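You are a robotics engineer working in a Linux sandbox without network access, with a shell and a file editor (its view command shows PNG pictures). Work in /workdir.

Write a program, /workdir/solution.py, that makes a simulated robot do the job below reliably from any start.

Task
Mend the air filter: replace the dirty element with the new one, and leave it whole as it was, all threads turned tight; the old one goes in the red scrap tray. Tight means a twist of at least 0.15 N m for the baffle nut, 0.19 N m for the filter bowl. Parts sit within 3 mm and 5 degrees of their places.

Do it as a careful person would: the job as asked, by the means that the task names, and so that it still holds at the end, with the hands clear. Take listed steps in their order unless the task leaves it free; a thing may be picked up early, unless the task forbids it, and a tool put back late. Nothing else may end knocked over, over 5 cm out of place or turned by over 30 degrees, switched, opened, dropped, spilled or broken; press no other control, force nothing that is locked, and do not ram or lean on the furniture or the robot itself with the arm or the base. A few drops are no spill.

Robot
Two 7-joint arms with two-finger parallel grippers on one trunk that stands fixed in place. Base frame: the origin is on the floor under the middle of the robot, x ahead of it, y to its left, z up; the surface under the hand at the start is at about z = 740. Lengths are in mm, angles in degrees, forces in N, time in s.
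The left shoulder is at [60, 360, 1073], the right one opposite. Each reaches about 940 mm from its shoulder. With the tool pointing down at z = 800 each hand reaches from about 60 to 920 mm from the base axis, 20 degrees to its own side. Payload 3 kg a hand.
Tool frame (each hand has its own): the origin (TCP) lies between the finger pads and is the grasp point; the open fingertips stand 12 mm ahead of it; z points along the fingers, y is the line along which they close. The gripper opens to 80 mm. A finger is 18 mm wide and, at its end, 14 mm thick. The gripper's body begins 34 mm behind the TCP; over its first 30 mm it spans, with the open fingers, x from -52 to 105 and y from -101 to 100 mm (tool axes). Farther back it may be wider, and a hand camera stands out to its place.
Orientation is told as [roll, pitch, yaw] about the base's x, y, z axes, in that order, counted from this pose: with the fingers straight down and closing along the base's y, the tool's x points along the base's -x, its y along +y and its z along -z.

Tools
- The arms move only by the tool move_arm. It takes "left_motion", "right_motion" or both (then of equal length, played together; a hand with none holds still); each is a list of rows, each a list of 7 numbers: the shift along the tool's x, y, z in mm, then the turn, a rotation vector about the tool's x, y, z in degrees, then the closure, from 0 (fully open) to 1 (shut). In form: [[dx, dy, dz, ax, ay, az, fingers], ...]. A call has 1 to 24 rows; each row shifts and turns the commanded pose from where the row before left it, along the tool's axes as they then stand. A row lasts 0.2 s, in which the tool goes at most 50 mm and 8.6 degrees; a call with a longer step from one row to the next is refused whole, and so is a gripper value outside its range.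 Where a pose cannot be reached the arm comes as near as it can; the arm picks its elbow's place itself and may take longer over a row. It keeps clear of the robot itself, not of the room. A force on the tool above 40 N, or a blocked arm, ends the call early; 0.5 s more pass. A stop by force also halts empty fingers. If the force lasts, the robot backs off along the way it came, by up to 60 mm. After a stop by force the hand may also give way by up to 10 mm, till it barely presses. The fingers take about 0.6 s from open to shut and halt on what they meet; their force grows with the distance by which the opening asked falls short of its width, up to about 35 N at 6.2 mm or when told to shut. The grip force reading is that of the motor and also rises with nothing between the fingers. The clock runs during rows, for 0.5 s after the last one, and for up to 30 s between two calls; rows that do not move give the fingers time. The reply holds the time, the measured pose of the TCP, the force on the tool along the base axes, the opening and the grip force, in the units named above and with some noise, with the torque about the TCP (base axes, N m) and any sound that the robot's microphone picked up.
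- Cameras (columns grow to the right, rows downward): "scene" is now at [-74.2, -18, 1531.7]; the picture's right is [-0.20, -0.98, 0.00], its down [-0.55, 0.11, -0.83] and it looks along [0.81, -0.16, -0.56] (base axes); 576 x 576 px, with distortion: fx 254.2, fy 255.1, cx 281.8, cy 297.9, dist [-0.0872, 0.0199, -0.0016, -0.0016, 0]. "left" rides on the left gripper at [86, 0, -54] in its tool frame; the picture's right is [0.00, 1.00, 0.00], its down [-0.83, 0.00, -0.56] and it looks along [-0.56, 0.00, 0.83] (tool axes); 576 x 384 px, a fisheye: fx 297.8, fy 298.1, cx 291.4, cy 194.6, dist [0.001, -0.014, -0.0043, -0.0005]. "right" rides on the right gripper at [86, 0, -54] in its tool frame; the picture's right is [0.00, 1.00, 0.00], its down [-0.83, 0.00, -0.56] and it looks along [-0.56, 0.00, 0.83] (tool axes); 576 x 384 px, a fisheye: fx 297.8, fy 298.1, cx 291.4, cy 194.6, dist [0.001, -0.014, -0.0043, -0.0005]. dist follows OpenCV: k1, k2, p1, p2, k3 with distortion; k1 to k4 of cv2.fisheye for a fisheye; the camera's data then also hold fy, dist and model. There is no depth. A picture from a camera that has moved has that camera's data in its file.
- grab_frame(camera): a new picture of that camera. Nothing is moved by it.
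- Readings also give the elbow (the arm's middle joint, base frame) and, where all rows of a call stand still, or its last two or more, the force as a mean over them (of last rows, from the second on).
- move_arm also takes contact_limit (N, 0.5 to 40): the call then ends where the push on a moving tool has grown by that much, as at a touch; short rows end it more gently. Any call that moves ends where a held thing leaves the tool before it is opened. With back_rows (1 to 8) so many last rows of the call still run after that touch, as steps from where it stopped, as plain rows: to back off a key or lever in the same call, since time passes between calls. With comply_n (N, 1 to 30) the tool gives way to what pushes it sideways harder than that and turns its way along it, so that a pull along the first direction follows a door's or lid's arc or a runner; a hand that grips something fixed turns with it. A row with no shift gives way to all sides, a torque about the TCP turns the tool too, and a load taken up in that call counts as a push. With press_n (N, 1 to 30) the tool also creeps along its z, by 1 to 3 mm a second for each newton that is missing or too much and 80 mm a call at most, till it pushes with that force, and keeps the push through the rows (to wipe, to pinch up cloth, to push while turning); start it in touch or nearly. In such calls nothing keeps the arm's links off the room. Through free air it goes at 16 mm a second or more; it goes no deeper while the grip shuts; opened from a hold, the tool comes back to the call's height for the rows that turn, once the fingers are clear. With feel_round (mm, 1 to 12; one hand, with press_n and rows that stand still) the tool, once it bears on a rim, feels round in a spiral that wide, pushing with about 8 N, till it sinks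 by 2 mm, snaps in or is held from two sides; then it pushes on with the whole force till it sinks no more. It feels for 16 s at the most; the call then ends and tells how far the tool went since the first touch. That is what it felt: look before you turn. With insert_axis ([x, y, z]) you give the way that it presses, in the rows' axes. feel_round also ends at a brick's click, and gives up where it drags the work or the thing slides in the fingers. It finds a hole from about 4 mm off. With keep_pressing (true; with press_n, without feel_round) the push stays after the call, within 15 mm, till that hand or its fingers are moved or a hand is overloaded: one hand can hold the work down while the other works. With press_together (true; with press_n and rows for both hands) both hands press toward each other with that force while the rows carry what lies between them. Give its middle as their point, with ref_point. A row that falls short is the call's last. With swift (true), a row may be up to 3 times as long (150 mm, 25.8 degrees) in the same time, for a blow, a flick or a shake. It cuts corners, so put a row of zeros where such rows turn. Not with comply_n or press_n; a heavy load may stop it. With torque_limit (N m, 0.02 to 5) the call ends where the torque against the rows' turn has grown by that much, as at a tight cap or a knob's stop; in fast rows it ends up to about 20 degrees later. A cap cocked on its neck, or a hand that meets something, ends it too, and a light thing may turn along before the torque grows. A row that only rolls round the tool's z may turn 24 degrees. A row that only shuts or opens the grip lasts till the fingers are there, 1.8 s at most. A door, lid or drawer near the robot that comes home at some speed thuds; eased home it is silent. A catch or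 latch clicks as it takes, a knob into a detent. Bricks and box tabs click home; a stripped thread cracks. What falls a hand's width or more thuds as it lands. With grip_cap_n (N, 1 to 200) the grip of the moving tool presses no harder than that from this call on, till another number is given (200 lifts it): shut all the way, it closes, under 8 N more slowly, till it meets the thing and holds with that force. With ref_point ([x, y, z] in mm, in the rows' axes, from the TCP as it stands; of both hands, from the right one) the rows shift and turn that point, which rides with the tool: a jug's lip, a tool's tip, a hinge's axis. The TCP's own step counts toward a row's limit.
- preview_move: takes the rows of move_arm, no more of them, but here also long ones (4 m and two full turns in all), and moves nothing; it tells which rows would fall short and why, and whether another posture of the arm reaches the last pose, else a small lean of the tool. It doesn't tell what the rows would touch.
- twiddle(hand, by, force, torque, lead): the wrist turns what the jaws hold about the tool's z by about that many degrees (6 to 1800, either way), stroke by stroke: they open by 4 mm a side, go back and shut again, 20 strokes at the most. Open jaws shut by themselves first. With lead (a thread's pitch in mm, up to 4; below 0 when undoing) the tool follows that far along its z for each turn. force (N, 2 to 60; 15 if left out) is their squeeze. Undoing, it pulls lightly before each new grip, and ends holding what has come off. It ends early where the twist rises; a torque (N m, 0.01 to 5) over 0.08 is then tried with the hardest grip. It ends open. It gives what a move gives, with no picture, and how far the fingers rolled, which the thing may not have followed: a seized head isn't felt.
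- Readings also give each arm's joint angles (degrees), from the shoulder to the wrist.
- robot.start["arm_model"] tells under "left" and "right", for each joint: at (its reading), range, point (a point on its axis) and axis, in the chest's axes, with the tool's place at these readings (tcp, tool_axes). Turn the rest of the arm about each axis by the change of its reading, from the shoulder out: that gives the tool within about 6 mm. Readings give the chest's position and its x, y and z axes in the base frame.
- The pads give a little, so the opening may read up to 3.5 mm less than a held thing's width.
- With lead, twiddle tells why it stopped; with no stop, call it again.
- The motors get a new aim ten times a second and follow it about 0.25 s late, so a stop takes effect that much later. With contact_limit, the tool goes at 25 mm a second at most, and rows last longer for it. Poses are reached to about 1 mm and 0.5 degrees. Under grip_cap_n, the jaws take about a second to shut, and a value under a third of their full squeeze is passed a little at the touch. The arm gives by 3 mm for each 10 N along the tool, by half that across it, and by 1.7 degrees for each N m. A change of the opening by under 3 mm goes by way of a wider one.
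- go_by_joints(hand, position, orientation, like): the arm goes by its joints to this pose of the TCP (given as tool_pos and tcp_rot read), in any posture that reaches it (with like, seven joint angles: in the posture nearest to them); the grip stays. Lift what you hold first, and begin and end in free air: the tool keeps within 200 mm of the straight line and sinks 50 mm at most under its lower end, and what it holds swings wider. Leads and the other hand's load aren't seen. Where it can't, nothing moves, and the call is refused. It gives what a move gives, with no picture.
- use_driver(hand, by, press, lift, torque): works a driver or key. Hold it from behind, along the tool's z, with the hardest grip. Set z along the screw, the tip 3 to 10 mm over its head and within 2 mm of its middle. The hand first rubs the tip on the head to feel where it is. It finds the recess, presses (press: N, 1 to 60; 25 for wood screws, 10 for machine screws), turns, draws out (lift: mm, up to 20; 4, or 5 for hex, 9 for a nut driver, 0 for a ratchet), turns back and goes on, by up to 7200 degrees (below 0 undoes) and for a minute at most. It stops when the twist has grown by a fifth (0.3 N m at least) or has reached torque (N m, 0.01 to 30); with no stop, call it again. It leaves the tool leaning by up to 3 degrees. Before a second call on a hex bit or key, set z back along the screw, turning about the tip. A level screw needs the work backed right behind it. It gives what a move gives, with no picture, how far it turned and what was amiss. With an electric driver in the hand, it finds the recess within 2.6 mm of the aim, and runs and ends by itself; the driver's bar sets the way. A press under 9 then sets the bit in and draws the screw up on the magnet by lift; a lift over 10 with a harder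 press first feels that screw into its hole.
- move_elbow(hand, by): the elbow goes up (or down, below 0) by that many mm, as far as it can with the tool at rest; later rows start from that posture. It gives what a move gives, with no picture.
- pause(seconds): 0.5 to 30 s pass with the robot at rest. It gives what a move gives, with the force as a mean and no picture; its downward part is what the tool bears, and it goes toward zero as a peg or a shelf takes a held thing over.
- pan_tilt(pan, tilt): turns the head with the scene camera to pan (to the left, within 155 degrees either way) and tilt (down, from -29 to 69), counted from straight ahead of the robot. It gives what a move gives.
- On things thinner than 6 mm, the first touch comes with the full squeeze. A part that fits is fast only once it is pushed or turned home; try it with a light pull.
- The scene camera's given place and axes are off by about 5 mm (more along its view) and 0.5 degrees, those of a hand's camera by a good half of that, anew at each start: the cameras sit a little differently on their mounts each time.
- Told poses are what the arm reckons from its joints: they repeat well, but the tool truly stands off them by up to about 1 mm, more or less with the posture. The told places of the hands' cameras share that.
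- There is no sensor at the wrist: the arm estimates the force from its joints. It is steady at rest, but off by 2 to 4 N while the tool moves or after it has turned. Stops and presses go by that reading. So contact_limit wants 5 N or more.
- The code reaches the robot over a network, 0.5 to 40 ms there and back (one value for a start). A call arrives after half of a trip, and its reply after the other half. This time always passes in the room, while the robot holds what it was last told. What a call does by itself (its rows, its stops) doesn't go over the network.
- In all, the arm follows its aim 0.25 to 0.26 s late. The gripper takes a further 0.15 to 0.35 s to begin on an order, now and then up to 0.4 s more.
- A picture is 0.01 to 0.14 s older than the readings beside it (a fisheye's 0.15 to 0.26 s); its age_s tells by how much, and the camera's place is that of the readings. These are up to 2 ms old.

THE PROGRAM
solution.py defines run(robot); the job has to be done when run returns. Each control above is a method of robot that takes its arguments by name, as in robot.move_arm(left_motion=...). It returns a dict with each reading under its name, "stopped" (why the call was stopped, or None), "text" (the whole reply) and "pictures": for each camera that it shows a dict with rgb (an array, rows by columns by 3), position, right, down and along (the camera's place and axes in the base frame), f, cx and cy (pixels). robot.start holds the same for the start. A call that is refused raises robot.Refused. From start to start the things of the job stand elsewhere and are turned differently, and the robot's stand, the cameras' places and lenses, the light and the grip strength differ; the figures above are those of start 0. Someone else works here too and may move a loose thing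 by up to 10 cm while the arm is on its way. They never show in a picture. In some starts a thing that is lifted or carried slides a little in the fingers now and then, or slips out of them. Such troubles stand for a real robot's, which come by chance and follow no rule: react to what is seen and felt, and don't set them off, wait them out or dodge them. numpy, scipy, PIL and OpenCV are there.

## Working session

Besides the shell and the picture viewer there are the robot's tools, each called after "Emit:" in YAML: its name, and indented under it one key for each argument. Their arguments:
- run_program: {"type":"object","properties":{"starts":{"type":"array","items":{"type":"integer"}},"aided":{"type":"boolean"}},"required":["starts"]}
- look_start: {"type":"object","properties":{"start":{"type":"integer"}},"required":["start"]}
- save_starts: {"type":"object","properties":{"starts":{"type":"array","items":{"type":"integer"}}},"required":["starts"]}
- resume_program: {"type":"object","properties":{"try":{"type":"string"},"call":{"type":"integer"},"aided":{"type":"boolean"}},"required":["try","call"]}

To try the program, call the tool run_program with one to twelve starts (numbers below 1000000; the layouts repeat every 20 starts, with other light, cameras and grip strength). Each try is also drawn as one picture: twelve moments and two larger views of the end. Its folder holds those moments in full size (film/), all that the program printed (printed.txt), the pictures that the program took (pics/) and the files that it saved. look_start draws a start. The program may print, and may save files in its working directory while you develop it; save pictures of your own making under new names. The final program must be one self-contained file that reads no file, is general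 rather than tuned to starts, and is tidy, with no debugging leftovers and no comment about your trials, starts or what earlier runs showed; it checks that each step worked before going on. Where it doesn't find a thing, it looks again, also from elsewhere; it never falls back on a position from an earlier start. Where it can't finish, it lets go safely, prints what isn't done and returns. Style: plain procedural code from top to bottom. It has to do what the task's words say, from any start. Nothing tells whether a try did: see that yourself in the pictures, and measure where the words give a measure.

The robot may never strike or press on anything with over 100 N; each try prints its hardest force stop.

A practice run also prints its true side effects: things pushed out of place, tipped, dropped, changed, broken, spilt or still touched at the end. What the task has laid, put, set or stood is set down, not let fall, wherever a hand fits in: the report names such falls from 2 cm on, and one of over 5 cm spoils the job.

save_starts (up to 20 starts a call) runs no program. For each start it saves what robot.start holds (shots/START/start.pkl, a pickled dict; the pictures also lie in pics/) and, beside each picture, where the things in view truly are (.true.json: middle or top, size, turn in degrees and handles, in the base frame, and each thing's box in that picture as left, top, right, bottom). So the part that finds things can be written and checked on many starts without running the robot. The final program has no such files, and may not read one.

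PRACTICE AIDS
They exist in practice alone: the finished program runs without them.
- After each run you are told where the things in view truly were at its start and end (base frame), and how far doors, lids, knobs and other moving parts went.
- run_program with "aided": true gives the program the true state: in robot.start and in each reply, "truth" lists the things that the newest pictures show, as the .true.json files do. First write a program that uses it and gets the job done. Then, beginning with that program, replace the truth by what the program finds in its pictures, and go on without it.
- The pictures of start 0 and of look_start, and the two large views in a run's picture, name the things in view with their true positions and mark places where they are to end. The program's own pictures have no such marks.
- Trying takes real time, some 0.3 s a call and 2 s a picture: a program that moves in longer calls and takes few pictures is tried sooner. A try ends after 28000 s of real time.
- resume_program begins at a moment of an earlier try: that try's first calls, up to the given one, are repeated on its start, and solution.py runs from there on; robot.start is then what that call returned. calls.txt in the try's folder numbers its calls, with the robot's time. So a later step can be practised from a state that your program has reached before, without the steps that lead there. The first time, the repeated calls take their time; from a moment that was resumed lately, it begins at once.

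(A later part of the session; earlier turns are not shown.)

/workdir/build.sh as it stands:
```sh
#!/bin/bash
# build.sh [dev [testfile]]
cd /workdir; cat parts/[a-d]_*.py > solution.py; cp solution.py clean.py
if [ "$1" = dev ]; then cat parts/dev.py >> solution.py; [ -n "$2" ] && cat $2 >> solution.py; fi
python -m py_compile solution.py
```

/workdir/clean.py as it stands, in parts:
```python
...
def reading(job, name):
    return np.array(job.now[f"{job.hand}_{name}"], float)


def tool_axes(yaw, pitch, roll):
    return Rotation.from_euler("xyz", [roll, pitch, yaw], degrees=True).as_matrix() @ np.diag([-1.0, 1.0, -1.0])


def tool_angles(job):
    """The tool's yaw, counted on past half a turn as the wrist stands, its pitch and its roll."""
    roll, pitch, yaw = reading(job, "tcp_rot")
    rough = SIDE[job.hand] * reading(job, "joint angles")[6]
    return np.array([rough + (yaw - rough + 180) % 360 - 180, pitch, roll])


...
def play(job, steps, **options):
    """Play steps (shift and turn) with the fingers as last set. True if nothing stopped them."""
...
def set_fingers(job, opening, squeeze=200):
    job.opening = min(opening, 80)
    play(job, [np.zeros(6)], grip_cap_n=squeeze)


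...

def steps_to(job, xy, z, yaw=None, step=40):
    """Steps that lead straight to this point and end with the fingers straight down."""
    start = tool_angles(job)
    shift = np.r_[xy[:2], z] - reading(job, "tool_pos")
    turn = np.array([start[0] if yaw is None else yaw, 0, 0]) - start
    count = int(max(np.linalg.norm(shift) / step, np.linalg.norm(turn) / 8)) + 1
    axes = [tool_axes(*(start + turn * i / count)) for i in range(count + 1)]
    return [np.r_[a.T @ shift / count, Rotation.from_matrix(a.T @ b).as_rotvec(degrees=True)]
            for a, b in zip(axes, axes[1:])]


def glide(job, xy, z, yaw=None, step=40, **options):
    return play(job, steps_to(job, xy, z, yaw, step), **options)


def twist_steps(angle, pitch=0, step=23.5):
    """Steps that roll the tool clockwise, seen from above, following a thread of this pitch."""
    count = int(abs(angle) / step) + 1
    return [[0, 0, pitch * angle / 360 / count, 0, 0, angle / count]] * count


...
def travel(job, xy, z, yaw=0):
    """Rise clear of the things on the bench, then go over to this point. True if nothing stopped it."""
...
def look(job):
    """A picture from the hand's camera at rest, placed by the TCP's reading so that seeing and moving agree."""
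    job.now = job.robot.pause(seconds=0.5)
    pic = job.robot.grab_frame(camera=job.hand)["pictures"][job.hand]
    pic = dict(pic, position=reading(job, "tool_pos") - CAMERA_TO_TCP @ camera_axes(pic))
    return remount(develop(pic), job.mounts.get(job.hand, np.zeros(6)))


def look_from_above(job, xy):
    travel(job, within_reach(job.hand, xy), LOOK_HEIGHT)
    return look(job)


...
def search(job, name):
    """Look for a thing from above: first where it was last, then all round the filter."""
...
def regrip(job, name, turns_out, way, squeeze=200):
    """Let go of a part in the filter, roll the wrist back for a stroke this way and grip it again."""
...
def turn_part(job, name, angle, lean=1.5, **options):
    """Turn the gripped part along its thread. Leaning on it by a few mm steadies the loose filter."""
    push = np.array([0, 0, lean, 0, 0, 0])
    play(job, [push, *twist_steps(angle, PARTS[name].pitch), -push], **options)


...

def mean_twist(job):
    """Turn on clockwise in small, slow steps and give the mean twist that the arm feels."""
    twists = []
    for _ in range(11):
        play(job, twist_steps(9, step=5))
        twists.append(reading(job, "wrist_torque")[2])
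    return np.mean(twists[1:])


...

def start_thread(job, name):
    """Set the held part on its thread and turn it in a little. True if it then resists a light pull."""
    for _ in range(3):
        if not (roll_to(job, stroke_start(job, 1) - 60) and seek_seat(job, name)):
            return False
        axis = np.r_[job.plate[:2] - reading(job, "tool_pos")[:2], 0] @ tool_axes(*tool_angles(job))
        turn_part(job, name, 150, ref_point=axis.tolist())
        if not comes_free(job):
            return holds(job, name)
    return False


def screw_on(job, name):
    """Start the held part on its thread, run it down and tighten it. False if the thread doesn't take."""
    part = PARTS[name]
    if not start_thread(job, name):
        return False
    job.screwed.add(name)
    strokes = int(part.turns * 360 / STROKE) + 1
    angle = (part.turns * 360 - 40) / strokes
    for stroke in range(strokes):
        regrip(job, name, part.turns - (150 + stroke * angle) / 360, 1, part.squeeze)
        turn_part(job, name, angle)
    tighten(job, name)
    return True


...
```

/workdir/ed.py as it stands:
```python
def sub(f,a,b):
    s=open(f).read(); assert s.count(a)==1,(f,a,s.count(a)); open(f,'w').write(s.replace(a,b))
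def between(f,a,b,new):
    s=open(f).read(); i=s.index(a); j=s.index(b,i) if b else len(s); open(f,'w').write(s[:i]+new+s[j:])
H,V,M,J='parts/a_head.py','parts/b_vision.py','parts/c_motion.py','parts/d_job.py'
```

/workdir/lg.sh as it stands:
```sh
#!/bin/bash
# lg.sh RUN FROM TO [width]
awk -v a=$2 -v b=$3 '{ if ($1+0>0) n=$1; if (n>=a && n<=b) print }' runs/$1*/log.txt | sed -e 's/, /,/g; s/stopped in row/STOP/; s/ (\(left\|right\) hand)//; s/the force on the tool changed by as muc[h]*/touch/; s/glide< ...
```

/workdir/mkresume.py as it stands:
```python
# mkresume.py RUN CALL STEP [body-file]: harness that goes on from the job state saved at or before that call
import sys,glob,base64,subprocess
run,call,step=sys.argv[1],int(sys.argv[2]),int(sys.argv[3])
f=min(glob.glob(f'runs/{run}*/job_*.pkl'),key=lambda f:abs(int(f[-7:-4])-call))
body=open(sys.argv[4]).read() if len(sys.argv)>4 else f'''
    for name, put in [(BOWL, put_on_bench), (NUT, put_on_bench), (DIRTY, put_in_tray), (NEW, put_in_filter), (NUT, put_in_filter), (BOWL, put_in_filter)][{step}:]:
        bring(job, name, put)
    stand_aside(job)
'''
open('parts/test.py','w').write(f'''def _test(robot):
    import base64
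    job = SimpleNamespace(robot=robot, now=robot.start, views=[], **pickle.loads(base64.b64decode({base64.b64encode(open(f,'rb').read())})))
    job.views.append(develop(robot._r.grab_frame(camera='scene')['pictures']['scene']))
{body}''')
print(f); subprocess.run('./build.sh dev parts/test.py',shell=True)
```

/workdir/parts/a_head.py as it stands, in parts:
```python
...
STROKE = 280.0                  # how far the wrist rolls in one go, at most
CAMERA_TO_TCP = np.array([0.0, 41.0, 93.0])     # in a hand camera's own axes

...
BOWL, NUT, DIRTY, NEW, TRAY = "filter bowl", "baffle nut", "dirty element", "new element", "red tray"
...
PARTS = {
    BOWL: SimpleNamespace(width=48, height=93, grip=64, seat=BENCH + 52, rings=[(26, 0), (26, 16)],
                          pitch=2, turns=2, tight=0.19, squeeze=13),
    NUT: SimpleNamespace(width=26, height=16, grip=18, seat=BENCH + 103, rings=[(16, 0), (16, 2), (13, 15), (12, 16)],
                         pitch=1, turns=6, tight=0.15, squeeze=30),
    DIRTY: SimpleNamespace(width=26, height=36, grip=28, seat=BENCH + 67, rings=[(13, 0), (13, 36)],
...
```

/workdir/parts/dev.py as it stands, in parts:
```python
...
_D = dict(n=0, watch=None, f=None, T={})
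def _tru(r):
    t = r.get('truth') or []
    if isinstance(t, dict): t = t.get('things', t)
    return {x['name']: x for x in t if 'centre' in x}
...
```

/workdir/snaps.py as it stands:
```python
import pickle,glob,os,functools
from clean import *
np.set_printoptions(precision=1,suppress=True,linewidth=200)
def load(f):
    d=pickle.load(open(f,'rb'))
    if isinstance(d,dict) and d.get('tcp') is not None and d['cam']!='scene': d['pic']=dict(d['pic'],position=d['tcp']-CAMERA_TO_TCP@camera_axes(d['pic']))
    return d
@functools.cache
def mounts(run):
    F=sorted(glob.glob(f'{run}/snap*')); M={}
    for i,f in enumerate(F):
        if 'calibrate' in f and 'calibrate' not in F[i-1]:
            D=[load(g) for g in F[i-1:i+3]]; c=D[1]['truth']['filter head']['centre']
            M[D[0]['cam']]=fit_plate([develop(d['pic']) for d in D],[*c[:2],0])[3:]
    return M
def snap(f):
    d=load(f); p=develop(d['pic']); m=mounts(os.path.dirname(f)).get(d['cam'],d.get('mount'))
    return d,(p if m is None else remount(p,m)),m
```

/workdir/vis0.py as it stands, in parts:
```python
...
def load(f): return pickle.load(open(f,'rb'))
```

```bash
cd /workdir && cat > body.txt <<'E'
    name = BOWL
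    def show(tag):
        T = _tru(job.now)
        print(tag, 'yaw', tool_angles(job)[0].round(1), 'Tz', reading(job, 'wrist_torque')[2], 'bowl', T['filter bowl']['yaw'], 'head', T['filter head']['yaw'], T['filter head']['centre'][:2], job.now['stopped'] or '')
    set_fingers(job, 0, 200)
    for s in (0.5, 0.5, 0.5, 0.5, 3, 3, 3, 3):
        job.now = robot.pause(seconds=s); show(f'pause{s}')
    print(job.now['text'][:900])
    play(job, twist_steps(70, 2)); show('70')
    for i in range(18):
        play(job, twist_steps(4, 2)); show('step')
    for s in (0.5, 0.5, 0.5, 0.5, 0.5, 0.5, 3, 3):
        job.now = robot.pause(seconds=s); show(f'pause{s}')
    set_fingers(job, 64)
    for s in (0.5, 0.5, 0.5, 0.5):
        job.now = robot.pause(seconds=s); show(f'open{s}')
E
python mkresume.py 020_start26 295 5 body.txt
```

```text
runs/020_start26/job_294.pkl
```

Emit:
resume_program:
  try: "020_start26"
  call: 295
  aided: true

```text
start 26: the program ran to its end; ended at 477 s after 42 calls; force stops 0; side effects: none; picture: runs/021_start26/film.png
truly, at the start (base frame, mm): new element middle [517.0, 157.0, 758.0], turned 9.0 degrees; baffle nut middle [603.0, 60.0, 851.0], turned -90.0 degrees; filter bowl middle [603.0, 60.0, 839.0], turned -90.0 degrees; dirty element middle [603.0, 60.0, 825.0], turned -90.0 degrees; red scrap tray top [570.0, -193.0, 745.0], turned -89.0 degrees; white spares tray middle [622.0, 321.0, 747.0], turned -90.0 degrees; filter head middle [603.0, 60.0, 795.0], turned -90.0 degrees; red scrap tray middle [570.0, -193.0, 752.0], turned -89.0 degrees; leaflet middle [818.0, 118.0, 873.0], turned -93.0 degrees; blue t-shirt middle [602.0, -469.0, 780.0], its own corners (two of the hem, then the upper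 outer ends) [[646.0, -528.0, 745.0], [598.0, -492.0, 745.0], [609.0, -370.0, 745.0], [685.0, -508.0, 745.0]], the middle of its top edge [595.0, -444.0, 801.0], 17% lying open; shirt basket middle [600.0, -465.0, 765.0], turned -90.0 degrees
truly, at the end (base frame, mm): new element middle [603.0, 61.0, 825.0], turned 23.0 degrees; baffle nut middle [602.0, 61.0, 851.0], turned -143.0 degrees; filter bowl middle [602.0, 61.0, 839.0], turned -93.0 degrees; dirty element middle [569.0, -193.0, 763.0], turned -89.0 degrees; red scrap tray top [570.0, -193.0, 745.0], turned -89.0 degrees; filter head middle [602.0, 61.0, 795.0], turned -96.0 degrees; leaflet middle [818.0, 118.0, 873.0], turned -93.0 degrees; red scrap tray middle [570.0, -193.0, 752.0], turned -89.0 degrees; white spares tray middle [622.0, 321.0, 747.0], turned -90.0 degrees; blue t-shirt middle [602.0, -469.0, 780.0], its own corners (two of the hem, then the upper outer ends) [[646.0, -528.0, 745.0], [598.0, -492.0, 745.0], [609.0, -370.0, 745.0], [685.0, -508.0, 745.0]], the middle of its top edge [595.0, -444.0, 801.0], 17% lying open; shirt basket middle [600.0, -465.0, 765.0], turned -90.0 degrees
7.3
left_finger_force: 26.1
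left_joint angles: [44.0, 30.1, -15.7, 111.4, 12.2, 39.9, 73.7]
left_elbow: [238.9, 218.1, 1306.1]
right_tool_pos: [450.1, -449.5, 1029.6]
right_tcp_rot: [0.0, 0.0, -0.1]
right_wrist_force: [1.6, -0.1, -1.8]
right_mean force: [1.64, 0.31, -2.36]
right_wrist_torque: [0.07, 0.06, -0.08]
right_grip_width: 80.1
right_finger_force: 0.0
right_joint angles: [-0.9, -23.3, -11.8, 148.9, -5.7, 54.1, -8.4]
right_elbow: [9.0, -375.8, 1394.9]
chest position: [0.2, 0.1, 1073.0]
chest axes: [[1.0, 0.0, 0.0], [0.0, 1.0, 0.0], [0.0, 0.0, 1.0]]
head pan, tilt: [-6.8, 49.0]
70 yaw -17.5 Tz -0.19 bowl -40.0 head -91.0 [603.0, 60.0] 
step yaw -21.3 Tz -0.22 bowl -44.0 head -91.0 [603.0, 60.0] 
step yaw -25.2 Tz -0.27 bowl -48.0 head -91.0 [603.0, 60.0] 
step yaw -29.3 Tz -0.15 bowl -52.0 head -91.0 [603.0, 60.0] 
step yaw -33.4 Tz -0.16 bowl -56.0 head -91.0 [603.0, 60.0] 
step yaw -37.3 Tz -0.24 bowl -60.0 head -91.0 [603.0, 60.0] 
step yaw -41.3 Tz -0.33 bowl -64.0 head -91.0 [603.0, 60.0] 
step yaw -45.1 Tz -0.14 bowl -68.0 head -91.0 [603.0, 60.0] 
step yaw -49.2 Tz -0.02 bowl -72.0 head -91.0 [603.0, 60.0] 
step yaw -53.2 Tz -0.09 bowl -76.0 head -91.0 [603.0, 60.0] 
step yaw -57.0 Tz -0.09 bowl -80.0 head -91.0 [603.0, 60.0] 
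step yaw -60.6 Tz 0.02 bowl -83.0 head -91.0 [603.0, 60.0] 
step yaw -64.9 Tz 0.07 bowl -88.0 head -91.0 [603.0, 60.0] 
step yaw -67.8 Tz 0.58 bowl -89.0 head -92.0 [603.0, 60.0] 
step yaw -72.0 Tz 0.66 bowl -90.0 head -93.0 [603.0, 60.0] 
step yaw -76.1 Tz 0.36 bowl -90.0 head -93.0 [603.0, 60.0] 
step yaw -80.1 Tz 0.34 bowl -90.0 head -93.0 [603.0, 60.0] 
step yaw -83.9 Tz 0.52 bowl -91.0 head -94.0 [603.0, 60.0] 
step yaw -88.0 Tz 0.36 bowl -93.0 head -96.0 [602.0, 61.0] 
pause0.5 yaw -88.0 Tz 0.35 bowl -93.0 head -96.0 [602.0, 61.0] 
pause0.5 yaw -88.1 Tz 0.31 bowl -93.0 head -96.0 [602.0, 61.0] 
pause0.5 yaw -88.1 Tz 0.31 bowl -93.0 head -96.0 [602.0, 61.0] 
pause0.5 yaw -88.1 Tz 0.3 bowl -93.0 head -96.0 [602.0, 61.0] 
pause0.5 yaw -88.2 Tz 0.3 bowl -93.0 head -96.0 [602.0, 61.0] 
pause0.5 yaw -88.2 Tz 0.29 bowl -93.0 head -96.0 [602.0, 61.0] 
pause3 yaw -88.3 Tz 0.2 bowl -93.0 head -96.0 [602.0, 61.0] 
pause3 yaw -88.3 Tz 0.16 bowl -93.0 head -96.0 [602.0, 61.0] 
open0.5 yaw -89.3 Tz -0.24 bowl -93.0 head -96.0 [602.0, 61.0] 
open0.5 yaw -89.3 Tz -0.25 bowl -93.0 head -96.0 [602.0, 61.0] 
open0.5 yaw -89.3 Tz -0.22 bowl -93.0 head -96.0 [602.0, 61.0] 
open0.5 yaw -89.3 Tz -0.25 bowl -93.0 head -96.0 [602.0, 61.0]
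```

```bash
cd /workdir && python3 - <<'E'
import re,glob
for d in sorted(glob.glob('runs/019_*')+glob.glob('runs/020_*')):
    L=open(d+'/log.txt').read().split('\n')
    for nm in ('baf','fil'):
        pat=re.compile(r"\('%s', \d+, -?\d+, (\d+), (-?\d+), \d+\) \(\d+, -?\d+, (-?\d+)\)"%nm)
        a=[i for i,l in enumerate(L) if 'turn_part<start_thread' in l and pat.search(l)]
        b=[i for i,l in enumerate(L) if 'mean_twist' in l and pat.search(l)]
        if a and b:
            s=pat.search(L[a[-1]-1]); e=pat.search(L[b[-1]])
            print(d,nm,len(a),L[a[-1]].split()[0],'extra',((int(s[2])-int(s[3]))-(int(e[2])-int(e[3]))+180)%360-180, 'start yaw',s[2])
E
./lg.sh 020_start26 195 210 200 | grep -v ' pic '
```

```text
runs/019_start21 baf 1 200 extra 24 start yaw 69
runs/019_start25 baf 1 167 extra 29 start yaw -117
runs/019_start31 baf 1 200 extra 20 start yaw -114
runs/019_start31 fil 1 291 extra 0 start yaw -87
runs/019_start36 baf 1 172 extra 20 start yaw -131
runs/019_start36 fil 1 260 extra 1 start yaw -106
runs/020_start26 baf 1 163 extra 24 start yaw -114
runs/020_start26 fil 1 280 extra 1 start yaw -87
runs/020_start28 baf 1 184 extra 24 start yaw 78
runs/020_start28 fil 1 273 extra 1 start yaw 101
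runs/020_start32 baf 1 232 extra 20 start yaw -120
runs/020_start32 fil 1 349 extra 1 start yaw -91
runs/020_start38 baf 1 182 extra 20 start yaw 64
runs/020_start38 fil 1 271 extra 1 start yaw 91
195 297.6 l fing<regrip<screw_on [602.8,59.7,862.0] [0.1,0.0,148.5] F [0.6,2.2,-0.6] Tz -0.21 w 41.7 j7 -170.0 ('baf',603,60,852,-52,0) (603,60,-90) 
196 300.6 l roll_to<regrip<screw_on [602.1,59.3,861.4] [0.2,-0.2,54.1] F [0.9,4.3,1.2] Tz -0.26 w 41.7 j7 71.9 ('baf',603,60,852,-52,0) (603,60,-90) 
197 301.3 l regrip<screw_on [603.6,60.5,862.8] [-0.1,0.2,53.7] F [0.6,3.2,-0.3] Tz -0.18 w 41.7 j7 71.0 ('baf',603,60,852,-52,0) (603,60,-90) 
198 302.9 l fing<regrip<screw_on [603.6,60.5,862.7] [-0.1,0.2,53.7] F [0.3,2.8,0.1] Tz -0.23 w 25.5 j7 71.0 ('baf',603,60,852,-52,0) (603,60,-90) 
199 306.2 l turn_part<screw_on<pif [601.9,60.0,862.1] [0.1,-0.1,148.6] F [-3.9,2.8,2.2] Tz -0.08 w 25.5 j7 -170.0 ('baf',603,60,851,43,0) (603,60,-90) 
200 307.8 l fing<regrip<screw_on [601.9,60.0,862.2] [0.2,0.0,148.7] F [0.5,1.5,-0.7] Tz -0.09 w 42.3 j7 -169.9 ('baf',603,60,851,43,0) (603,60,-90) 
201 310.7 l roll_to<regrip<screw_on [603.3,60.6,860.5] [-0.4,0.2,54.0] F [0.5,4.0,0.0] Tz -0.22 w 42.3 j7 71.2 ('baf',603,60,851,43,0) (603,60,-90) 
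202 311.4 l regrip<screw_on [602.9,59.1,862.2] [0.3,0.0,53.6] F [0.3,4.5,0.3] Tz -0.25 w 42.3 j7 71.4 ('baf',603,60,851,43,0) (603,60,-90) 
203 313.2 l fing<regrip<screw_on [602.6,59.4,862.1] [0.4,0.0,53.6] F [-0.6,5.0,0.7] Tz -0.28 w 25.5 j7 71.5 ('baf',603,60,851,43,0) (603,60,-90) 
204 317.3 l turn_part<screw_on<pif [602.8,59.7,860.5] [-0.2,-0.2,148.6] F [0.9,0.5,-0.4] Tz -0.11 w 25.5 j7 -169.6 ('baf',603,60,851,-137,0) (603,60,-91) 
205 319.2 l fing<regrip<tighten [603.0,59.8,860.9] [-0.2,-0.2,148.6] F [0.8,1.2,-0.8] Tz -0.06 w 42.3 j7 -169.6 ('baf',603,60,851,-137,0) (603,60,-91) 
206 322.1 l roll_to<regrip<tighten [603.0,60.0,860.5] [0.2,0.0,53.6] F [0.7,4.0,1.2] Tz -0.21 w 42.3 j7 71.4 ('baf',603,60,851,-137,0) (603,60,-91) 
207 322.8 l regrip<tighten [603.0,59.3,861.8] [0.4,-0.1,53.2] F [-0.1,3.4,0.8] Tz -0.43 w 42.3 j7 71.2 ('baf',603,60,851,-137,0) (603,60,-91) 
208 323.9 l fing<regrip<tighten [602.9,59.3,861.8] [0.3,-0.1,53.1] F [2.3,4.2,1.2] Tz -0.39 w 25.5 j7 71.2 ('baf',603,60,851,-137,0) (603,60,-91) 
209 324.8 l mean_twist<tighten<screw_on [602.8,59.3,861.8] [0.3,-0.2,44.8] F [-0.3,3.1,1.1] Tz -0.09 w 25.5 j7 63.7 ('baf',603,60,851,-137,0) (603,60,-91) 
210 325.8 l mean_twist<tighten<screw_on [602.7,59.3,861.8] [0.2,-0.3,35.7] F [0.0,3.9,0.1] Tz -0.01 w 25.5 j7 55.5 ('baf',603,60,851,-137,0) (603,60,-91) 
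```

```bash
cd /workdir && cat > body.txt <<'E'
    name = NUT
    def show(tag):
        job.now = robot.pause(seconds=0.5)
        T = _tru(job.now)
        print(tag, round(tool_angles(job)[0]), reading(job, 'wrist_torque')[2], int(T['baffle nut']['yaw']), end=' | ')
    set_fingers(job, 0, 200); show('closed'); print(reading(job, 'finger_force'))
    play(job, twist_steps(110, 1)); show('110')
    for i in range(22):
        play(job, twist_steps(4, 1)); show('')
    set_fingers(job, 42); show('open'); print()
    set_fingers(job, 0); show('closed')
    for i in range(12):
        play(job, twist_steps(4, 0)); show('')
    set_fingers(job, 48); show('open'); print()
    glide(job, job.plate, 843 + 10.5); show('low')
    set_fingers(job, 0); show('closed'); print(reading(job, 'grip_width'))
    for i in range(12):
        play(job, twist_steps(4, 0)); show('')
    set_fingers(job, 48); show('open'); print()
E
python mkresume.py 020_start26 203 5 body.txt
```

```text
runs/020_start26/job_202.pkl
```

Emit:
resume_program:
  try: "020_start26"
  call: 203
  aided: true

```text
start 26: the program ran to its end; ended at 410 s after 109 calls; force stops 0; side effects: none; picture: runs/022_start26/film.png
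truly, at the start (base frame, mm): new element middle [517.0, 157.0, 758.0], turned 9.0 degrees; baffle nut middle [603.0, 60.0, 851.0], turned -90.0 degrees; filter bowl middle [603.0, 60.0, 839.0], turned -90.0 degrees; dirty element middle [603.0, 60.0, 825.0], turned -90.0 degrees; red scrap tray top [570.0, -193.0, 745.0], turned -89.0 degrees; white spares tray middle [622.0, 321.0, 747.0], turned -90.0 degrees; filter head middle [603.0, 60.0, 795.0], turned -90.0 degrees; red scrap tray middle [570.0, -193.0, 752.0], turned -89.0 degrees; leaflet middle [818.0, 118.0, 873.0], turned -93.0 degrees; blue t-shirt middle [602.0, -469.0, 780.0], its own corners (two of the hem, then the upper outer ends) [[646.0, -528.0, 745.0], [598.0, -492.0, 745.0], [609.0, -370.0, 745.0], [685.0, -508.0, 745.0]], the middle of its top edge [595.0, -444.0, 801.0], 17% lying open; shirt basket middle [600.0, -465.0, 765.0], turned -90.0 degrees
truly, at the end (base frame, mm): new element middle [603.0, 60.0, 825.0], turned 28.0 degrees; baffle nut middle [603.0, 60.0, 851.0], turned -136.0 degrees; filter bowl middle [465.0, 0.0, 786.0], turned -96.0 degrees; dirty element middle [569.0, -193.0, 763.0], turned -89.0 degrees; red scrap tray top [570.0, -193.0, 745.0], turned -89.0 degrees; filter head middle [603.0, 60.0, 795.0], turned -90.0 degrees; leaflet middle [818.0, 118.0, 873.0], turned -93.0 degrees; red scrap tray middle [570.0, -193.0, 752.0], turned -89.0 degrees; white spares tray middle [622.0, 321.0, 747.0], turned -90.0 degrees; blue t-shirt middle [602.0, -469.0, 780.0], its own corners (two of the hem, then the upper outer ends) [[646.0, -528.0, 745.0], [598.0, -492.0, 745.0], [609.0, -370.0, 745.0], [685.0, -508.0, 745.0]], the middle of its top edge [595.0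, -444.0, 801.0], 17% lying open; shirt basket middle [600.0, -465.0, 765.0], turned -90.0 degrees
closed 54 -0.25 43 | 25.8
110 -56 -0.08 -67 |  -60 -0.13 -71 |  -64 -0.13 -75 |  -68 -0.1 -79 |  -73 -0.08 -83 |  -76 -0.1 -87 |  -81 -0.13 -91 |  -84 -0.08 -95 |  -88 -0.02 -99 |  -92 0.02 -103 |  -96 0.08 -107 |  -100 -0.04 -111 |  -104 -0.01 -115 |  -108 0.11 -119 |  -112 0.14 -122 |  -116 0.19 -126 |  -120 0.22 -128 |  -124 0.24 -131 |  -128 0.02 -131 |  -132 -0.01 -131 |  -136 0.21 -131 |  -140 0.09 -131 |  -144 0.05 -131 | open -144 -0.11 -131 | 
closed -144 -0.01 -131 |  -148 0.14 -132 |  -152 -0.03 -132 |  -156 0.03 -132 |  -160 -0.22 -132 |  -164 0.04 -133 |  -168 0.02 -133 |  -172 0.12 -133 |  -176 0.08 -133 |  -180 -0.04 -133 |  -184 0.15 -133 |  -188 0.11 -133 |  -192 0.12 -134 | open -193 0.05 -134 | 
low -193 0.16 -134 | closed -193 0.24 -134 | 30.8
 -196 0.14 -134 |  -200 0.18 -134 |  -204 0.17 -134 |  -208 -0.14 -134 |  -212 -0.07 -134 |  -216 0.27 -135 |  -220 0.04 -135 |  -224 0.18 -135 |  -228 0.06 -135 |  -232 -0.04 -135 |  -236 0.01 -136 |  -240 0.13 -136 | open -241 -0.07 -136 |
```

```bash
cd /workdir && cat runs/022*/printed.txt
```

```text
closed 54 -0.25 43 | 25.8
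110 -56 -0.08 -67 |  -60 -0.13 -71 |  -64 -0.13 -75 |  -68 -0.1 -79 |  -73 -0.08 -83 |  -76 -0.1 -87 |  -81 -0.13 -91 |  -84 -0.08 -95 |  -88 -0.02 -99 |  -92 0.02 -103 |  -96 0.08 -107 |  -100 -0.04 -111 |  -104 -0.01 -115 |  -108 0.11 -119 |  -112 0.14 -122 |  -116 0.19 -126 |  -120 0.22 -128 |  -124 0.24 -131 |  -128 0.02 -131 |  -132 -0.01 -131 |  -136 0.21 -131 |  -140 0.09 -131 |  -144 0.05 -131 | open -144 -0.11 -131 | 
closed -144 -0.01 -131 |  -148 0.14 -132 |  -152 -0.03 -132 |  -156 0.03 -132 |  -160 -0.22 -132 |  -164 0.04 -133 |  -168 0.02 -133 |  -172 0.12 -133 |  -176 0.08 -133 |  -180 -0.04 -133 |  -184 0.15 -133 |  -188 0.11 -133 |  -192 0.12 -134 | open -193 0.05 -134 | 
low -193 0.16 -134 | closed -193 0.24 -134 | 30.8
 -196 0.14 -134 |  -200 0.18 -134 |  -204 0.17 -134 |  -208 -0.14 -134 |  -212 -0.07 -134 |  -216 0.27 -135 |  -220 0.04 -135 |  -224 0.18 -135 |  -228 0.06 -135 |  -232 -0.04 -135 |  -236 0.01 -136 |  -240 0.13 -136 | open -241 -0.07 -136 | 
```

```bash
cd /workdir && cat > body.txt <<'E'
    name = NUT
    def show(tag):
        job.now = robot.pause(seconds=0.5)
        T = _tru(job.now)
        print(tag, reading(job, 'wrist_torque')[2], end=' ')
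    def yaw(): print('nut', _tru(job.now)['baffle nut']['yaw'], 'head', _tru(job.now)['filter head']['yaw'], job.now['stopped'], reading(job, 'wrist_torque')[2])
    print('fingers')
    for i in range(8):
        set_fingers(job, 42 + 6 * (i % 2)); show('')
    print('\nzero rows')
    for i in range(8):
        play(job, [np.zeros(6)] * 2); print(reading(job, 'wrist_torque')[2], end='/'); show('')
    print('\nwiggle')
    for i in range(10):
        play(job, twist_steps(2 if i % 2 else -2)); show('')
    print('\nsteps')
    for i in range(10):
        play(job, twist_steps(1)); show('')
    print('\nclose/open')
    for i in range(7):
        set_fingers(job, 42 * (i % 2)); show('')
    print()
    play(job, twist_steps(90, 1)); yaw()
    for i in range(6):
        play(job, twist_steps(29, 1, step=2), torque_limit=0.22); yaw(); show(''); print()
    set_fingers(job, 42); show('open')
E
python mkresume.py 020_start26 203 5 body.txt
```

```text
runs/020_start26/job_202.pkl
```

Emit:
resume_program:
  try: "020_start26"
  call: 203
  aided: true

```text
start 26: the program ran to its end; ended at 422 s after 102 calls; force stops 0; side effects: none; picture: runs/023_start26/film.png
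truly, at the start (base frame, mm): new element middle [517.0, 157.0, 758.0], turned 9.0 degrees; baffle nut middle [603.0, 60.0, 851.0], turned -90.0 degrees; filter bowl middle [603.0, 60.0, 839.0], turned -90.0 degrees; dirty element middle [603.0, 60.0, 825.0], turned -90.0 degrees; red scrap tray top [570.0, -193.0, 745.0], turned -89.0 degrees; white spares tray middle [622.0, 321.0, 747.0], turned -90.0 degrees; filter head middle [603.0, 60.0, 795.0], turned -90.0 degrees; red scrap tray middle [570.0, -193.0, 752.0], turned -89.0 degrees; leaflet middle [818.0, 118.0, 873.0], turned -93.0 degrees; blue t-shirt middle [602.0, -469.0, 780.0], its own corners (two of the hem, then the upper outer ends) [[646.0, -528.0, 745.0], [598.0, -492.0, 745.0], [609.0, -370.0, 745.0], [685.0, -508.0, 745.0]], the middle of its top edge [595.0, -444.0, 801.0], 17% lying open; shirt basket middle [600.0, -465.0, 765.0], turned -90.0 degrees
truly, at the end (base frame, mm): new element middle [603.0, 60.0, 825.0], turned 29.0 degrees; baffle nut middle [603.0, 60.0, 851.0], turned -126.0 degrees; filter bowl middle [465.0, 0.0, 786.0], turned -96.0 degrees; dirty element middle [569.0, -193.0, 763.0], turned -89.0 degrees; red scrap tray top [570.0, -193.0, 745.0], turned -89.0 degrees; filter head middle [603.0, 60.0, 795.0], turned -90.0 degrees; leaflet middle [818.0, 118.0, 873.0], turned -93.0 degrees; red scrap tray middle [570.0, -193.0, 752.0], turned -89.0 degrees; white spares tray middle [622.0, 321.0, 747.0], turned -90.0 degrees; blue t-shirt middle [602.0, -469.0, 780.0], its own corners (two of the hem, then the upper outer ends) [[646.0, -528.0, 745.0], [598.0, -492.0, 745.0], [609.0, -370.0, 745.0], [685.0, -508.0, 745.0]], the middle of its top edge [595.0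, -444.0, 801.0], 17% lying open; shirt basket middle [600.0, -465.0, 765.0], turned -90.0 degrees
fingers
 -0.23  -0.23  -0.23  -0.24  -0.26  -0.25  -0.23  -0.25 
zero rows
-0.27/ -0.25 -0.25/ -0.24 -0.24/ -0.26 -0.26/ -0.24 -0.21/ -0.23 -0.21/ -0.22 -0.18/ -0.16 -0.13/ -0.15 
wiggle
 -0.11  -0.21  -0.25  -0.25  -0.21  -0.19  -0.14  -0.07  -0.2  -0.25 
steps
 -0.28  -0.41  -0.33  -0.2  -0.21  -0.28  -0.28  -0.23  -0.18  -0.12 
close/open
 -0.09  -0.06  -0.01  0.0  0.01  -0.07  -0.05 
nut -47.0 head -90.0 None -0.18
nut -72.0 head -90.0 stopped in row 14 (left hand): the torque grew by the amount asked; the commanded pose is now the measured one 0.23
 0.21 
nut -101.0 head -90.0 None -0.11
 -0.12 
nut -120.0 head -90.0 stopped in row 11 (left hand): the torque grew by the amount asked; the commanded pose is now the measured one -0.11
 -0.1 
nut -122.0 head -90.0 stopped in row 3 (left hand): the torque grew by the amount asked; the commanded pose is now the measured one -0.21
 -0.12 
nut -125.0 head -90.0 stopped in row 3 (left hand): the torque grew by the amount asked; the commanded pose is now the measured one -0.09
 0.0 
nut -126.0 head -90.0 stopped in row 3 (left hand): the torque grew by the amount asked; the commanded pose is now the measured one -0.21
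 -0.2 
open -0.12
```

```bash
cd /workdir && cat crop.py smont.py; ./lg.sh 020_start39 115 124 200; ls runs/020_start39/snap* | tail -18 | tr '\n' ' '; python3 - <<'E'
import pickle,glob
d=pickle.load(open(sorted(glob.glob('runs/020_start39/snap*'))[-14],'rb'))
for k in ('dirty element','new element','baffle nut','filter bowl'): print(d['truth'].get(k))
E
```

```text
# crop.py name files... : zoomed crops round the true place, with the colour mask's outline and the true model
import sys,pickle,glob
from snaps import *
from PIL import Image,ImageDraw
name={'new':NEW,'nut':NUT,'bowl':BOWL,'dirty':DIRTY,'tray':TRAY}[sys.argv[1]]
tiles=[]
for f in sys.argv[2:]:
    d,p,m=snap(f)
    t=d['truth'].get(name if name!=TRAY else 'red scrap tray')
    if not t: continue
    c=np.array(t['centre']); uv=project(p,c); half=max(t['size'])*0.85*p['f']/np.linalg.norm(c-p['position']); k=160/half
    A=np.array([[-k,0,160+k*uv[0]],[0,-k,160+k*uv[1]]])
    im=cv2.warpAffine(p['rgb'],A,(320,320),flags=cv2.INTER_CUBIC); im=(255*(im/255.)**0.75).astype(np.uint8)
    mk=cv2.warpAffine((likeness(p['tone'],name)>1).astype(np.float32),A,(320,320))>0.5
    cv2.drawContours(im,cv2.findContours(mk.astype(np.uint8),cv2.RETR_LIST,1)[0],-1,(255,255,0),1)
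    if name!=TRAY and t['tilt']<10:
        for r,z in PARTS[name].rings:
            for q in project(p,at_height(c[:2]+r*WAYS,t['foot_top_z'][0]+z)): cv2.circle(im,tuple(int(round(a)) for a in A@[*q,1]),1,(255,0,0),-1)
    a=Image.fromarray(im); ImageDraw.Draw(a).text((2,2),f[5:].replace('snap_','')[:30]+(' uncal' if m is None else ''),fill='cyan'); tiles.append(a)
W=Image.new('RGB',(320*min(5,len(tiles)),320*((len(tiles)+4)//5)))
for i,a in enumerate(tiles): W.paste(a,(i%5*320,i//5*320))
W.save('pics/%s.png'%sys.argv[1])
import sys,pickle
from PIL import Image,ImageDraw
out,cols,sc=sys.argv[1],int(sys.argv[2]),float(sys.argv[3]); fs=sys.argv[4:]
w,h=int(576*sc),int(384*sc)
W=Image.new('RGB',(cols*w,((len(fs)+cols-1)//cols)*h))
for i,f in enumerate(fs):
    a=Image.fromarray(pickle.load(open(f,'rb'))['pic']['rgb'])
    if a.size==(576,384): a=a.rotate(180).resize((w,h),Image.LANCZOS)
    else: a.thumbnail((w,h))
    ImageDraw.Draw(a).text((3,3),f.replace('runs/','').replace('snap_',''),fill='yellow')
    W.paste(a,(i%cols*w,i//cols*h))
W.save(out)
115 174.8 r close_on<gif [703.1,-89.9,869.2] [0.1,0.1,0.0] F [-0.9,-0.8,-1.4] Tz 0.09 w 56.3 j7 29.0 ('dir',703,-90,825,-90,0) (703,-90,-90) 
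116 176.1 r feel_down<close_on [703.4,-89.5,850.1] [0.1,0.1,0.0] F [-0.2,1.4,1.0] Tz -0.03 w 56.3 j7 29.3 ('dir',703,-90,825,-90,0) (703,-90,-90) 
117 177.8 r feel_down<close_on [702.7,-89.2,834.2] [0.1,0.1,0.1] F [0.2,-0.1,-0.2] Tz 0.03 w 56.3 j7 29.5 ('dir',703,-90,825,-90,0) (703,-90,-90) 
118 179.5 r fing<close_on<gif [702.8,-89.5,834.1] [0.0,-0.3,0.1] F [0.6,-3.0,0.1] Tz 0.01 w 25.5 j7 29.6 ('dir',703,-89,825,-86,0) (703,-90,-90) 
119 181.0 r lift [702.8,-88.7,904.0] [0.1,0.1,0.1] F [-0.3,-1.3,-0.1] Tz -0.07 w 25.5 j7 28.5 ('dir',702,-89,895,-86,0) (703,-90,-90) 
120 183.3 r travel<put_in_tray [670.3,-364.5,903.7] [-0.1,0.1,-0.3] F [-0.3,-1.8,-0.3] Tz -0.02 w 0.0 j7 4.2 ('dir',679,-213,753,15,90) (703,-90,-90) ['heard: thud','STOP 8: the held thing left the to
121 184.4 r fing<let_go [670.4,-364.1,903.6] [-0.1,0.2,-0.3] F [-0.2,-1.8,-1.0] Tz -0.06 w 52.2 j7 4.2 ('dir',679,-213,753,15,90) (703,-90,-90) 
122 185.3 r let_go [670.4,-364.0,914.8] [-0.1,0.1,-0.3] F [0.1,-2.4,-0.7] Tz -0.16 w 52.2 j7 3.9 ('dir',679,-213,753,15,90) (703,-90,-90) 
123 186.4 r travel<lfa [669.7,-371.4,1030.0] [0.2,-0.3,0.2] F [-0.2,-0.4,-1.2] Tz -0.03 w 52.2 j7 0.5 ('dir',679,-213,753,15,90) (703,-90,-90) 
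runs/020_start39/snap_032_hover_over_filter_fil.pkl runs/020_start39/snap_061_hover_over_filter_baf.pkl runs/020_start39/snap_114_hover_over_filter_dir.pkl runs/020_start39/snap_125_look_from_above_dir.pkl runs/020_start39/snap_128_look_from_above_dir.pkl runs/020_start39/snap_131_look_from_above_dir.pkl runs/020_start39/snap_134_look_from_above_dir.pkl runs/020_start39/snap_137_look_from_above_dir.pkl runs/020_start39/snap_140_look_from_above_dir.pkl runs/020_start39/snap_143_look_from_above_dir.pkl runs/020_start39/snap_146_look_from_above_dir.pkl runs/020_start39/snap_149_look_from_above_dir.pkl runs/020_start39/snap_153_look_from_above_dir.pkl runs/020_start39/snap_156_look_from_above_dir.pkl runs/020_start39/snap_160_look_from_above_dir.pkl runs/020_start39/snap_163_look_from_above_dir.pkl runs/020_start39/snap_166_look_from_above_dir.pkl runs/020_start39/snap_169_look_from_above_dir.pkl {'name': 'dirty element', 'centre': [679.0, -213.0, 753.0], 'size': [26.0, 26.0, 36.0], 'yaw': 15.0, 'tilt': 90, 'foot_top_z': [739.0, 767.0]}
{'name': 'new element', 'centre': [587.0, 154.0, 758.0], 'size': [26.0, 26.0, 36.0], 'yaw': 152.0, 'tilt': 0, 'foot_top_z': [740.0, 776.0]}
{'name': 'baffle nut', 'centre': [543.0, 10.0, 748.0], 'size': [32.0, 32.0, 16.0], 'yaw': 77.0, 'tilt': 0, 'foot_top_z': [740.0, 756.0]}
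{'name': 'filter bowl', 'centre': [564.0, -150.0, 786.0], 'size': [52.0, 52.0, 93.0], 'yaw': 102.0, 'tilt': 0, 'foot_top_z': [740.0, 833.0]}
```

```bash
cd /workdir && cat > body.txt <<'E'
    def tru(n):
        job.now = robot.pause(seconds=1.5); x = _D['T'][n]; return np.array(x['centre']), x
    set_fingers(job, 0)
    for name, z, way in ((NEW, 740 + 31 + 12, np.array([-0.94, -0.34])), (BOWL, 740 + 72 + 12, np.array([-0.87, -0.5]))):
        at = job.places[name][:2]
        travel(job, at - 55 * way, 915, np.degrees(np.arctan2(-way[1], -way[0]))); glide(job, at - 55 * way, z)
        glide(job, at + (15 if name == NEW else 30) * way, z, step=30); glide(job, reading(job, 'tool_pos'), 915)
        print(tru(name)[1], tru(name)[1])
    set_fingers(job, 56)
    for name in (NEW, BOWL, DIRTY):
        c, x = tru(name)
        for dy in (-45, 45): look_from_above(job, c[:2] + [-20, dy])
        for yaw in (0, 60, 120):
            travel(job, c, 915, yaw); look(job)
            glide(job, c, 740 + PARTS[name].width + 45); look(job)
E
python mkresume.py 020_start39 123 5 body.txt
```

```text
runs/020_start39/job_124.pkl
```

Emit:
resume_program:
  try: "020_start39"
  call: 123
  aided: true

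```text
start 39: the program ran to its end; ended at 294 s after 100 calls; force stops 0; side effects: none; picture: runs/024_start39/film.png
truly, at the start (base frame, mm): new element middle [587.0, 154.0, 758.0], turned 152.0 degrees; baffle nut middle [703.0, -90.0, 851.0], turned -90.0 degrees; filter bowl middle [703.0, -90.0, 839.0], turned -90.0 degrees; dirty element middle [703.0, -90.0, 825.0], turned -90.0 degrees; red scrap tray top [672.0, -368.0, 745.0], turned -79.0 degrees; white spares tray middle [707.0, 182.0, 747.0], turned -93.0 degrees; red scrap tray middle [672.0, -368.0, 752.0], turned -79.0 degrees; orange t-shirt middle [702.0, 441.0, 780.0], its own corners (two of the hem, then the upper outer ends) [[746.0, 382.0, 745.0], [698.0, 418.0, 745.0], [709.0, 540.0, 745.0], [785.0, 402.0, 745.0]], the middle of its top edge [695.0, 466.0, 801.0], 17% lying open; shirt basket middle [700.0, 445.0, 765.0], turned -90.0 degrees; filter head middle [703.0, -90.0, 795.0], turned -90.0 degrees; blue t-shirt middle [702.0, -619.0, 780.0], its own corners (two of the hem, then the upper outer ends) [[746.0, -678.0, 745.0], [698.0, -642.0, 745.0], [709.0, -520.0, 745.0], [785.0, -658.0, 745.0]], the middle of its top edge [695.0, -594.0, 801.0], 17% lying open; shirt basket middle [700.0, -615.0, 765.0], turned -90.0 degrees; leaflet middle [922.0, -39.0, 873.0], turned -101.0 degrees
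truly, at the end (base frame, mm): new element middle [551.0, 141.0, 758.0], turned 155.0 degrees; baffle nut middle [543.0, 10.0, 748.0], turned 77.0 degrees; filter bowl middle [508.0, -181.0, 786.0], turned 97.0 degrees; dirty element middle [679.0, -213.0, 753.0], turned 15.0 degrees; red scrap tray top [672.0, -368.0, 745.0], turned -79.0 degrees; filter head middle [703.0, -90.0, 795.0], turned -90.0 degrees; red scrap tray middle [672.0, -368.0, 752.0], turned -79.0 degrees; leaflet middle [922.0, -39.0, 873.0], turned -101.0 degrees; orange t-shirt middle [702.0, 441.0, 780.0], its own corners (two of the hem, then the upper outer ends) [[746.0, 382.0, 745.0], [698.0, 418.0, 745.0], [709.0, 540.0, 745.0], [785.0, 402.0, 745.0]], the middle of its top edge [695.0, 466.0, 801.0], 17% lying open; shirt basket middle [700.0, 445.0, 765.0], turned -90.0 degrees; white spares tray middle [707.0, 182.0, 747.0], turned -93.0 degrees; shirt basket middle [700.0, -615.0, 765.0], turned -90.0 degrees; blue t-shirt middle [702.0, -619.0, 780.0], its own corners (two of the hem, then the upper outer ends) [[746.0, -678.0, 745.0], [698.0, -642.0, 745.0], [709.0, -520.0, 745.0], [785.0, -658.0, 745.0]], the middle of its top edge [695.0, -594.0, 801.0], 17% lying open
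{'name': 'new element', 'centre': [551.0, 141.0, 758.0], 'size': [26.0, 26.0, 36.0], 'yaw': 155.0, 'tilt': 0, 'foot_top_z': [740.0, 776.0]} {'name': 'new element', 'centre': [551.0, 141.0, 758.0], 'size': [26.0, 26.0, 36.0], 'yaw': 155.0, 'tilt': 0, 'foot_top_z': [740.0, 776.0]}
{'name': 'filter bowl', 'centre': [508.0, -181.0, 786.0], 'size': [52.0, 52.0, 93.0], 'yaw': 97.0, 'tilt': 0, 'foot_top_z': [740.0, 833.0]} {'name': 'filter bowl', 'centre': [508.0, -181.0, 786.0], 'size': [52.0, 52.0, 93.0], 'yaw': 97.0, 'tilt': 0, 'foot_top_z': [740.0, 833.0]}
```

```bash
cd /workdir && python3 - <<'E'
from ed import *
between(M,'def steps_to','def twist_steps','''def glide(job, xy, z, yaw=None, lean=0, step=40, **options):
    """Go straight to this point, ending with the fingers down or leaning so that the camera's side rises."""
    start = tool_angles(job)
    shift = np.r_[xy[:2], z] - reading(job, "tool_pos")
    turn = np.array([start[0] if yaw is None else yaw, lean, 0]) - start
    count = int(max(np.linalg.norm(shift) / step, np.linalg.norm(turn) / 8)) + 1
    axes = [tool_axes(*(start + turn * i / count)) for i in range(count + 1)]
    return play(job, [np.r_[a.T @ shift / count, Rotation.from_matrix(a.T @ b).as_rotvec(degrees=True)]
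                      for a, b in zip(axes, axes[1:])], **options)


''')
between(J,'def mean_twist','def start_thread','''def resting_twist(job):
    job.now = job.robot.pause(seconds=0.5)
    return reading(job, "wrist_torque")[2]


def tighten(job, name):
    """Nudge the part on until it is tight; the twist that it bears is what the arm loses on letting go."""
    part, twists = PARTS[name], []
    for _ in range(2):
        regrip(job, name, 0, 1)
        for _ in range(int(STROKE / NUDGE)):
            play(job, twist_steps(NUDGE))
            twist = resting_twist(job)
            set_fingers(job, part.width + 12)
            twists.append(twist - resting_twist(job))
            if twists[-1] > 1.6 * part.tight or np.sum(np.array(twists) > 1.2 * part.tight) >= 3:
                print(f"The {name} is tight at {max(twists):.2f} N m.")
                return
            set_fingers(job, 0)
    raise RuntimeError(f"the {name} doesn't get tight")


''')
sub(H,'CAMERA_TO_TCP =','NUDGE = 7.0                     # how far it rolls at a time in tightening\nCAMERA_TO_TCP =')
sub(J,'''    strokes = int(part.turns * 360 / STROKE) + 1
    angle = (part.turns * 360 - 40) / strokes
    for stroke in range(strokes):
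        regrip(job, name, part.turns - (150 + stroke * angle) / 360, 1, part.squeeze)
        turn_part(job, name, angle)
''','''    left = part.turns * 360 - 150
    strokes = int((left - 15) / STROKE) + 1
    angle = (left - 15) / strokes
    for stroke in range(strokes):
        regrip(job, name, (left - stroke * angle) / 360, 1, part.squeeze)
        turn_part(job, name, angle)
''')
E
cat > body.txt <<'E'
    def tru(n):
        job.now = robot.pause(seconds=1.5); x = _D['T'][n]; return np.array(x['centre']), x
    look_from_above(job, np.array([520, 0]))
    for name, g, L, yaw2, low in ((BOWL, 62, 66, 30, 26), (NEW, 33, 55, 60, 15), (NUT, 17, 45, 10, 15)):
        at = tru(name)[0][:2]
        job.opening = min(80, PARTS[name].width + 30)
        travel(job, at, 915, 180)
        print(name, glide(job, at, 915, lean=L), reading(job, 'joint angles'), tool_angles(job))
        glide(job, at, 740 + g + 45, lean=L)
        print(glide(job, at, 740 + g, lean=L, step=4, contact_limit=7), reading(job, 'tool_pos'), reading(job, 'joint angles'), reading(job, 'elbow'))
        set_fingers(job, 0)
        glide(job, at, 900, lean=L); glide(job, at, 900); travel(job, at, 900, yaw2); glide(job, at, 740 + low + 40, lean=-20)
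        glide(job, at, 740 + low - 5, lean=-20, step=4, contact_limit=7); print(reading(job, 'tool_pos'))
        set_fingers(job, PARTS[name].width + 26); glide(job, at, 850, lean=-20); glide(job, at, 915)
        print(tru(name)[1])
    set_fingers(job, 56)
    for name in (NEW, NUT, BOWL):
        c, x = tru(name)
        for dy in (-45, 45): look_from_above(job, c[:2] + [-20, dy])
        for yaw in (0, 60, 120):
            travel(job, c, 915, yaw); look(job)
            glide(job, c, 740 + PARTS[name].width + 45); look(job)
E
python mkresume.py 020_start39 123 5 body.txt
```

```text
runs/020_start39/job_124.pkl
```

Emit:
resume_program:
  try: "020_start39"
  call: 123
  aided: true

```text
start 39: the program ran to its end; ended at 365 s after 141 calls; force stops 0; side effects: none; picture: runs/025_start39/film.png
truly, at the start (base frame, mm): new element middle [587.0, 154.0, 758.0], turned 152.0 degrees; baffle nut middle [703.0, -90.0, 851.0], turned -90.0 degrees; filter bowl middle [703.0, -90.0, 839.0], turned -90.0 degrees; dirty element middle [703.0, -90.0, 825.0], turned -90.0 degrees; red scrap tray top [672.0, -368.0, 745.0], turned -79.0 degrees; white spares tray middle [707.0, 182.0, 747.0], turned -93.0 degrees; red scrap tray middle [672.0, -368.0, 752.0], turned -79.0 degrees; orange t-shirt middle [702.0, 441.0, 780.0], its own corners (two of the hem, then the upper outer ends) [[746.0, 382.0, 745.0], [698.0, 418.0, 745.0], [709.0, 540.0, 745.0], [785.0, 402.0, 745.0]], the middle of its top edge [695.0, 466.0, 801.0], 17% lying open; shirt basket middle [700.0, 445.0, 765.0], turned -90.0 degrees; filter head middle [703.0, -90.0, 795.0], turned -90.0 degrees; blue t-shirt middle [702.0, -619.0, 780.0], its own corners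 (two of the hem, then the upper outer ends) [[746.0, -678.0, 745.0], [698.0, -642.0, 745.0], [709.0, -520.0, 745.0], [785.0, -658.0, 745.0]], the middle of its top edge [695.0, -594.0, 801.0], 17% lying open; shirt basket middle [700.0, -615.0, 765.0], turned -90.0 degrees; leaflet middle [922.0, -39.0, 873.0], turned -101.0 degrees
truly, at the end (base frame, mm): new element middle [595.0, 168.0, 753.0], turned -31.0 degrees; baffle nut middle [565.0, 14.0, 748.0], turned -81.0 degrees; filter bowl middle [579.0, -146.0, 765.0], turned -61.0 degrees; dirty element middle [679.0, -213.0, 753.0], turned 15.0 degrees; red scrap tray top [672.0, -368.0, 745.0], turned -79.0 degrees; filter head middle [703.0, -90.0, 795.0], turned -90.0 degrees; red scrap tray middle [672.0, -368.0, 752.0], turned -79.0 degrees; leaflet middle [922.0, -39.0, 873.0], turned -101.0 degrees; orange t-shirt middle [702.0, 441.0, 780.0], its own corners (two of the hem, then the upper outer ends) [[746.0, 382.0, 745.0], [698.0, 418.0, 745.0], [709.0, 540.0, 745.0], [785.0, 402.0, 745.0]], the middle of its top edge [695.0, 466.0, 801.0], 17% lying open; white spares tray middle [707.0, 182.0, 747.0], turned -93.0 degrees; shirt basket middle [700.0, 445.0, 765.0], turned -90.0 degrees
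filter bowl True [   8.5   10.1   18.8  141.8 -140.5   43.6  -21.8] [178.5  66.1  -1.2]
True [ 564.3 -149.1  802.3] [  10.7   28.9   17.3  137.6 -146.5   57.4  -16.3] [ 273.1 -295.1 1311.2]
[ 563.9 -150.2  770.1]
{'name': 'filter bowl', 'centre': [579.0, -146.0, 765.0], 'size': [52.0, 52.0, 93.0], 'yaw': -61.0, 'tilt': 92, 'foot_top_z': [736.0, 794.0]}
new element True [ 46.2  35.4   2.9  99.5 -89.   38.7 -59.4] [179.4  54.8  -0.9]
True [587.4 153.8 773.8] [ 48.6  52.6   0.6  90.5 -97.5  39.4 -46.8] [ 257.9 -133.1 1199.1]
[587.4 154.  761.3]
{'name': 'new element', 'centre': [595.0, 168.0, 753.0], 'size': [26.0, 26.0, 36.0], 'yaw': -31.0, 'tilt': 90, 'foot_top_z': [736.0, 771.0]}
baffle nut True [ 26.   18.1  13.6 125.3 -93.4  30.1 -59. ] [179.7  45.    0.2]
True [542.5   9.9 757. ] [  28.7   39.7   11.5  116.2 -114.9   34.8  -37. ] [ 284.1 -219.1 1264.9]
[544.2  10.6 761.9]
{'name': 'baffle nut', 'centre': [565.0, 14.0, 748.0], 'size': [32.0, 32.0, 16.0], 'yaw': -81.0, 'tilt': 0, 'foot_top_z': [740.0, 756.0]}
```

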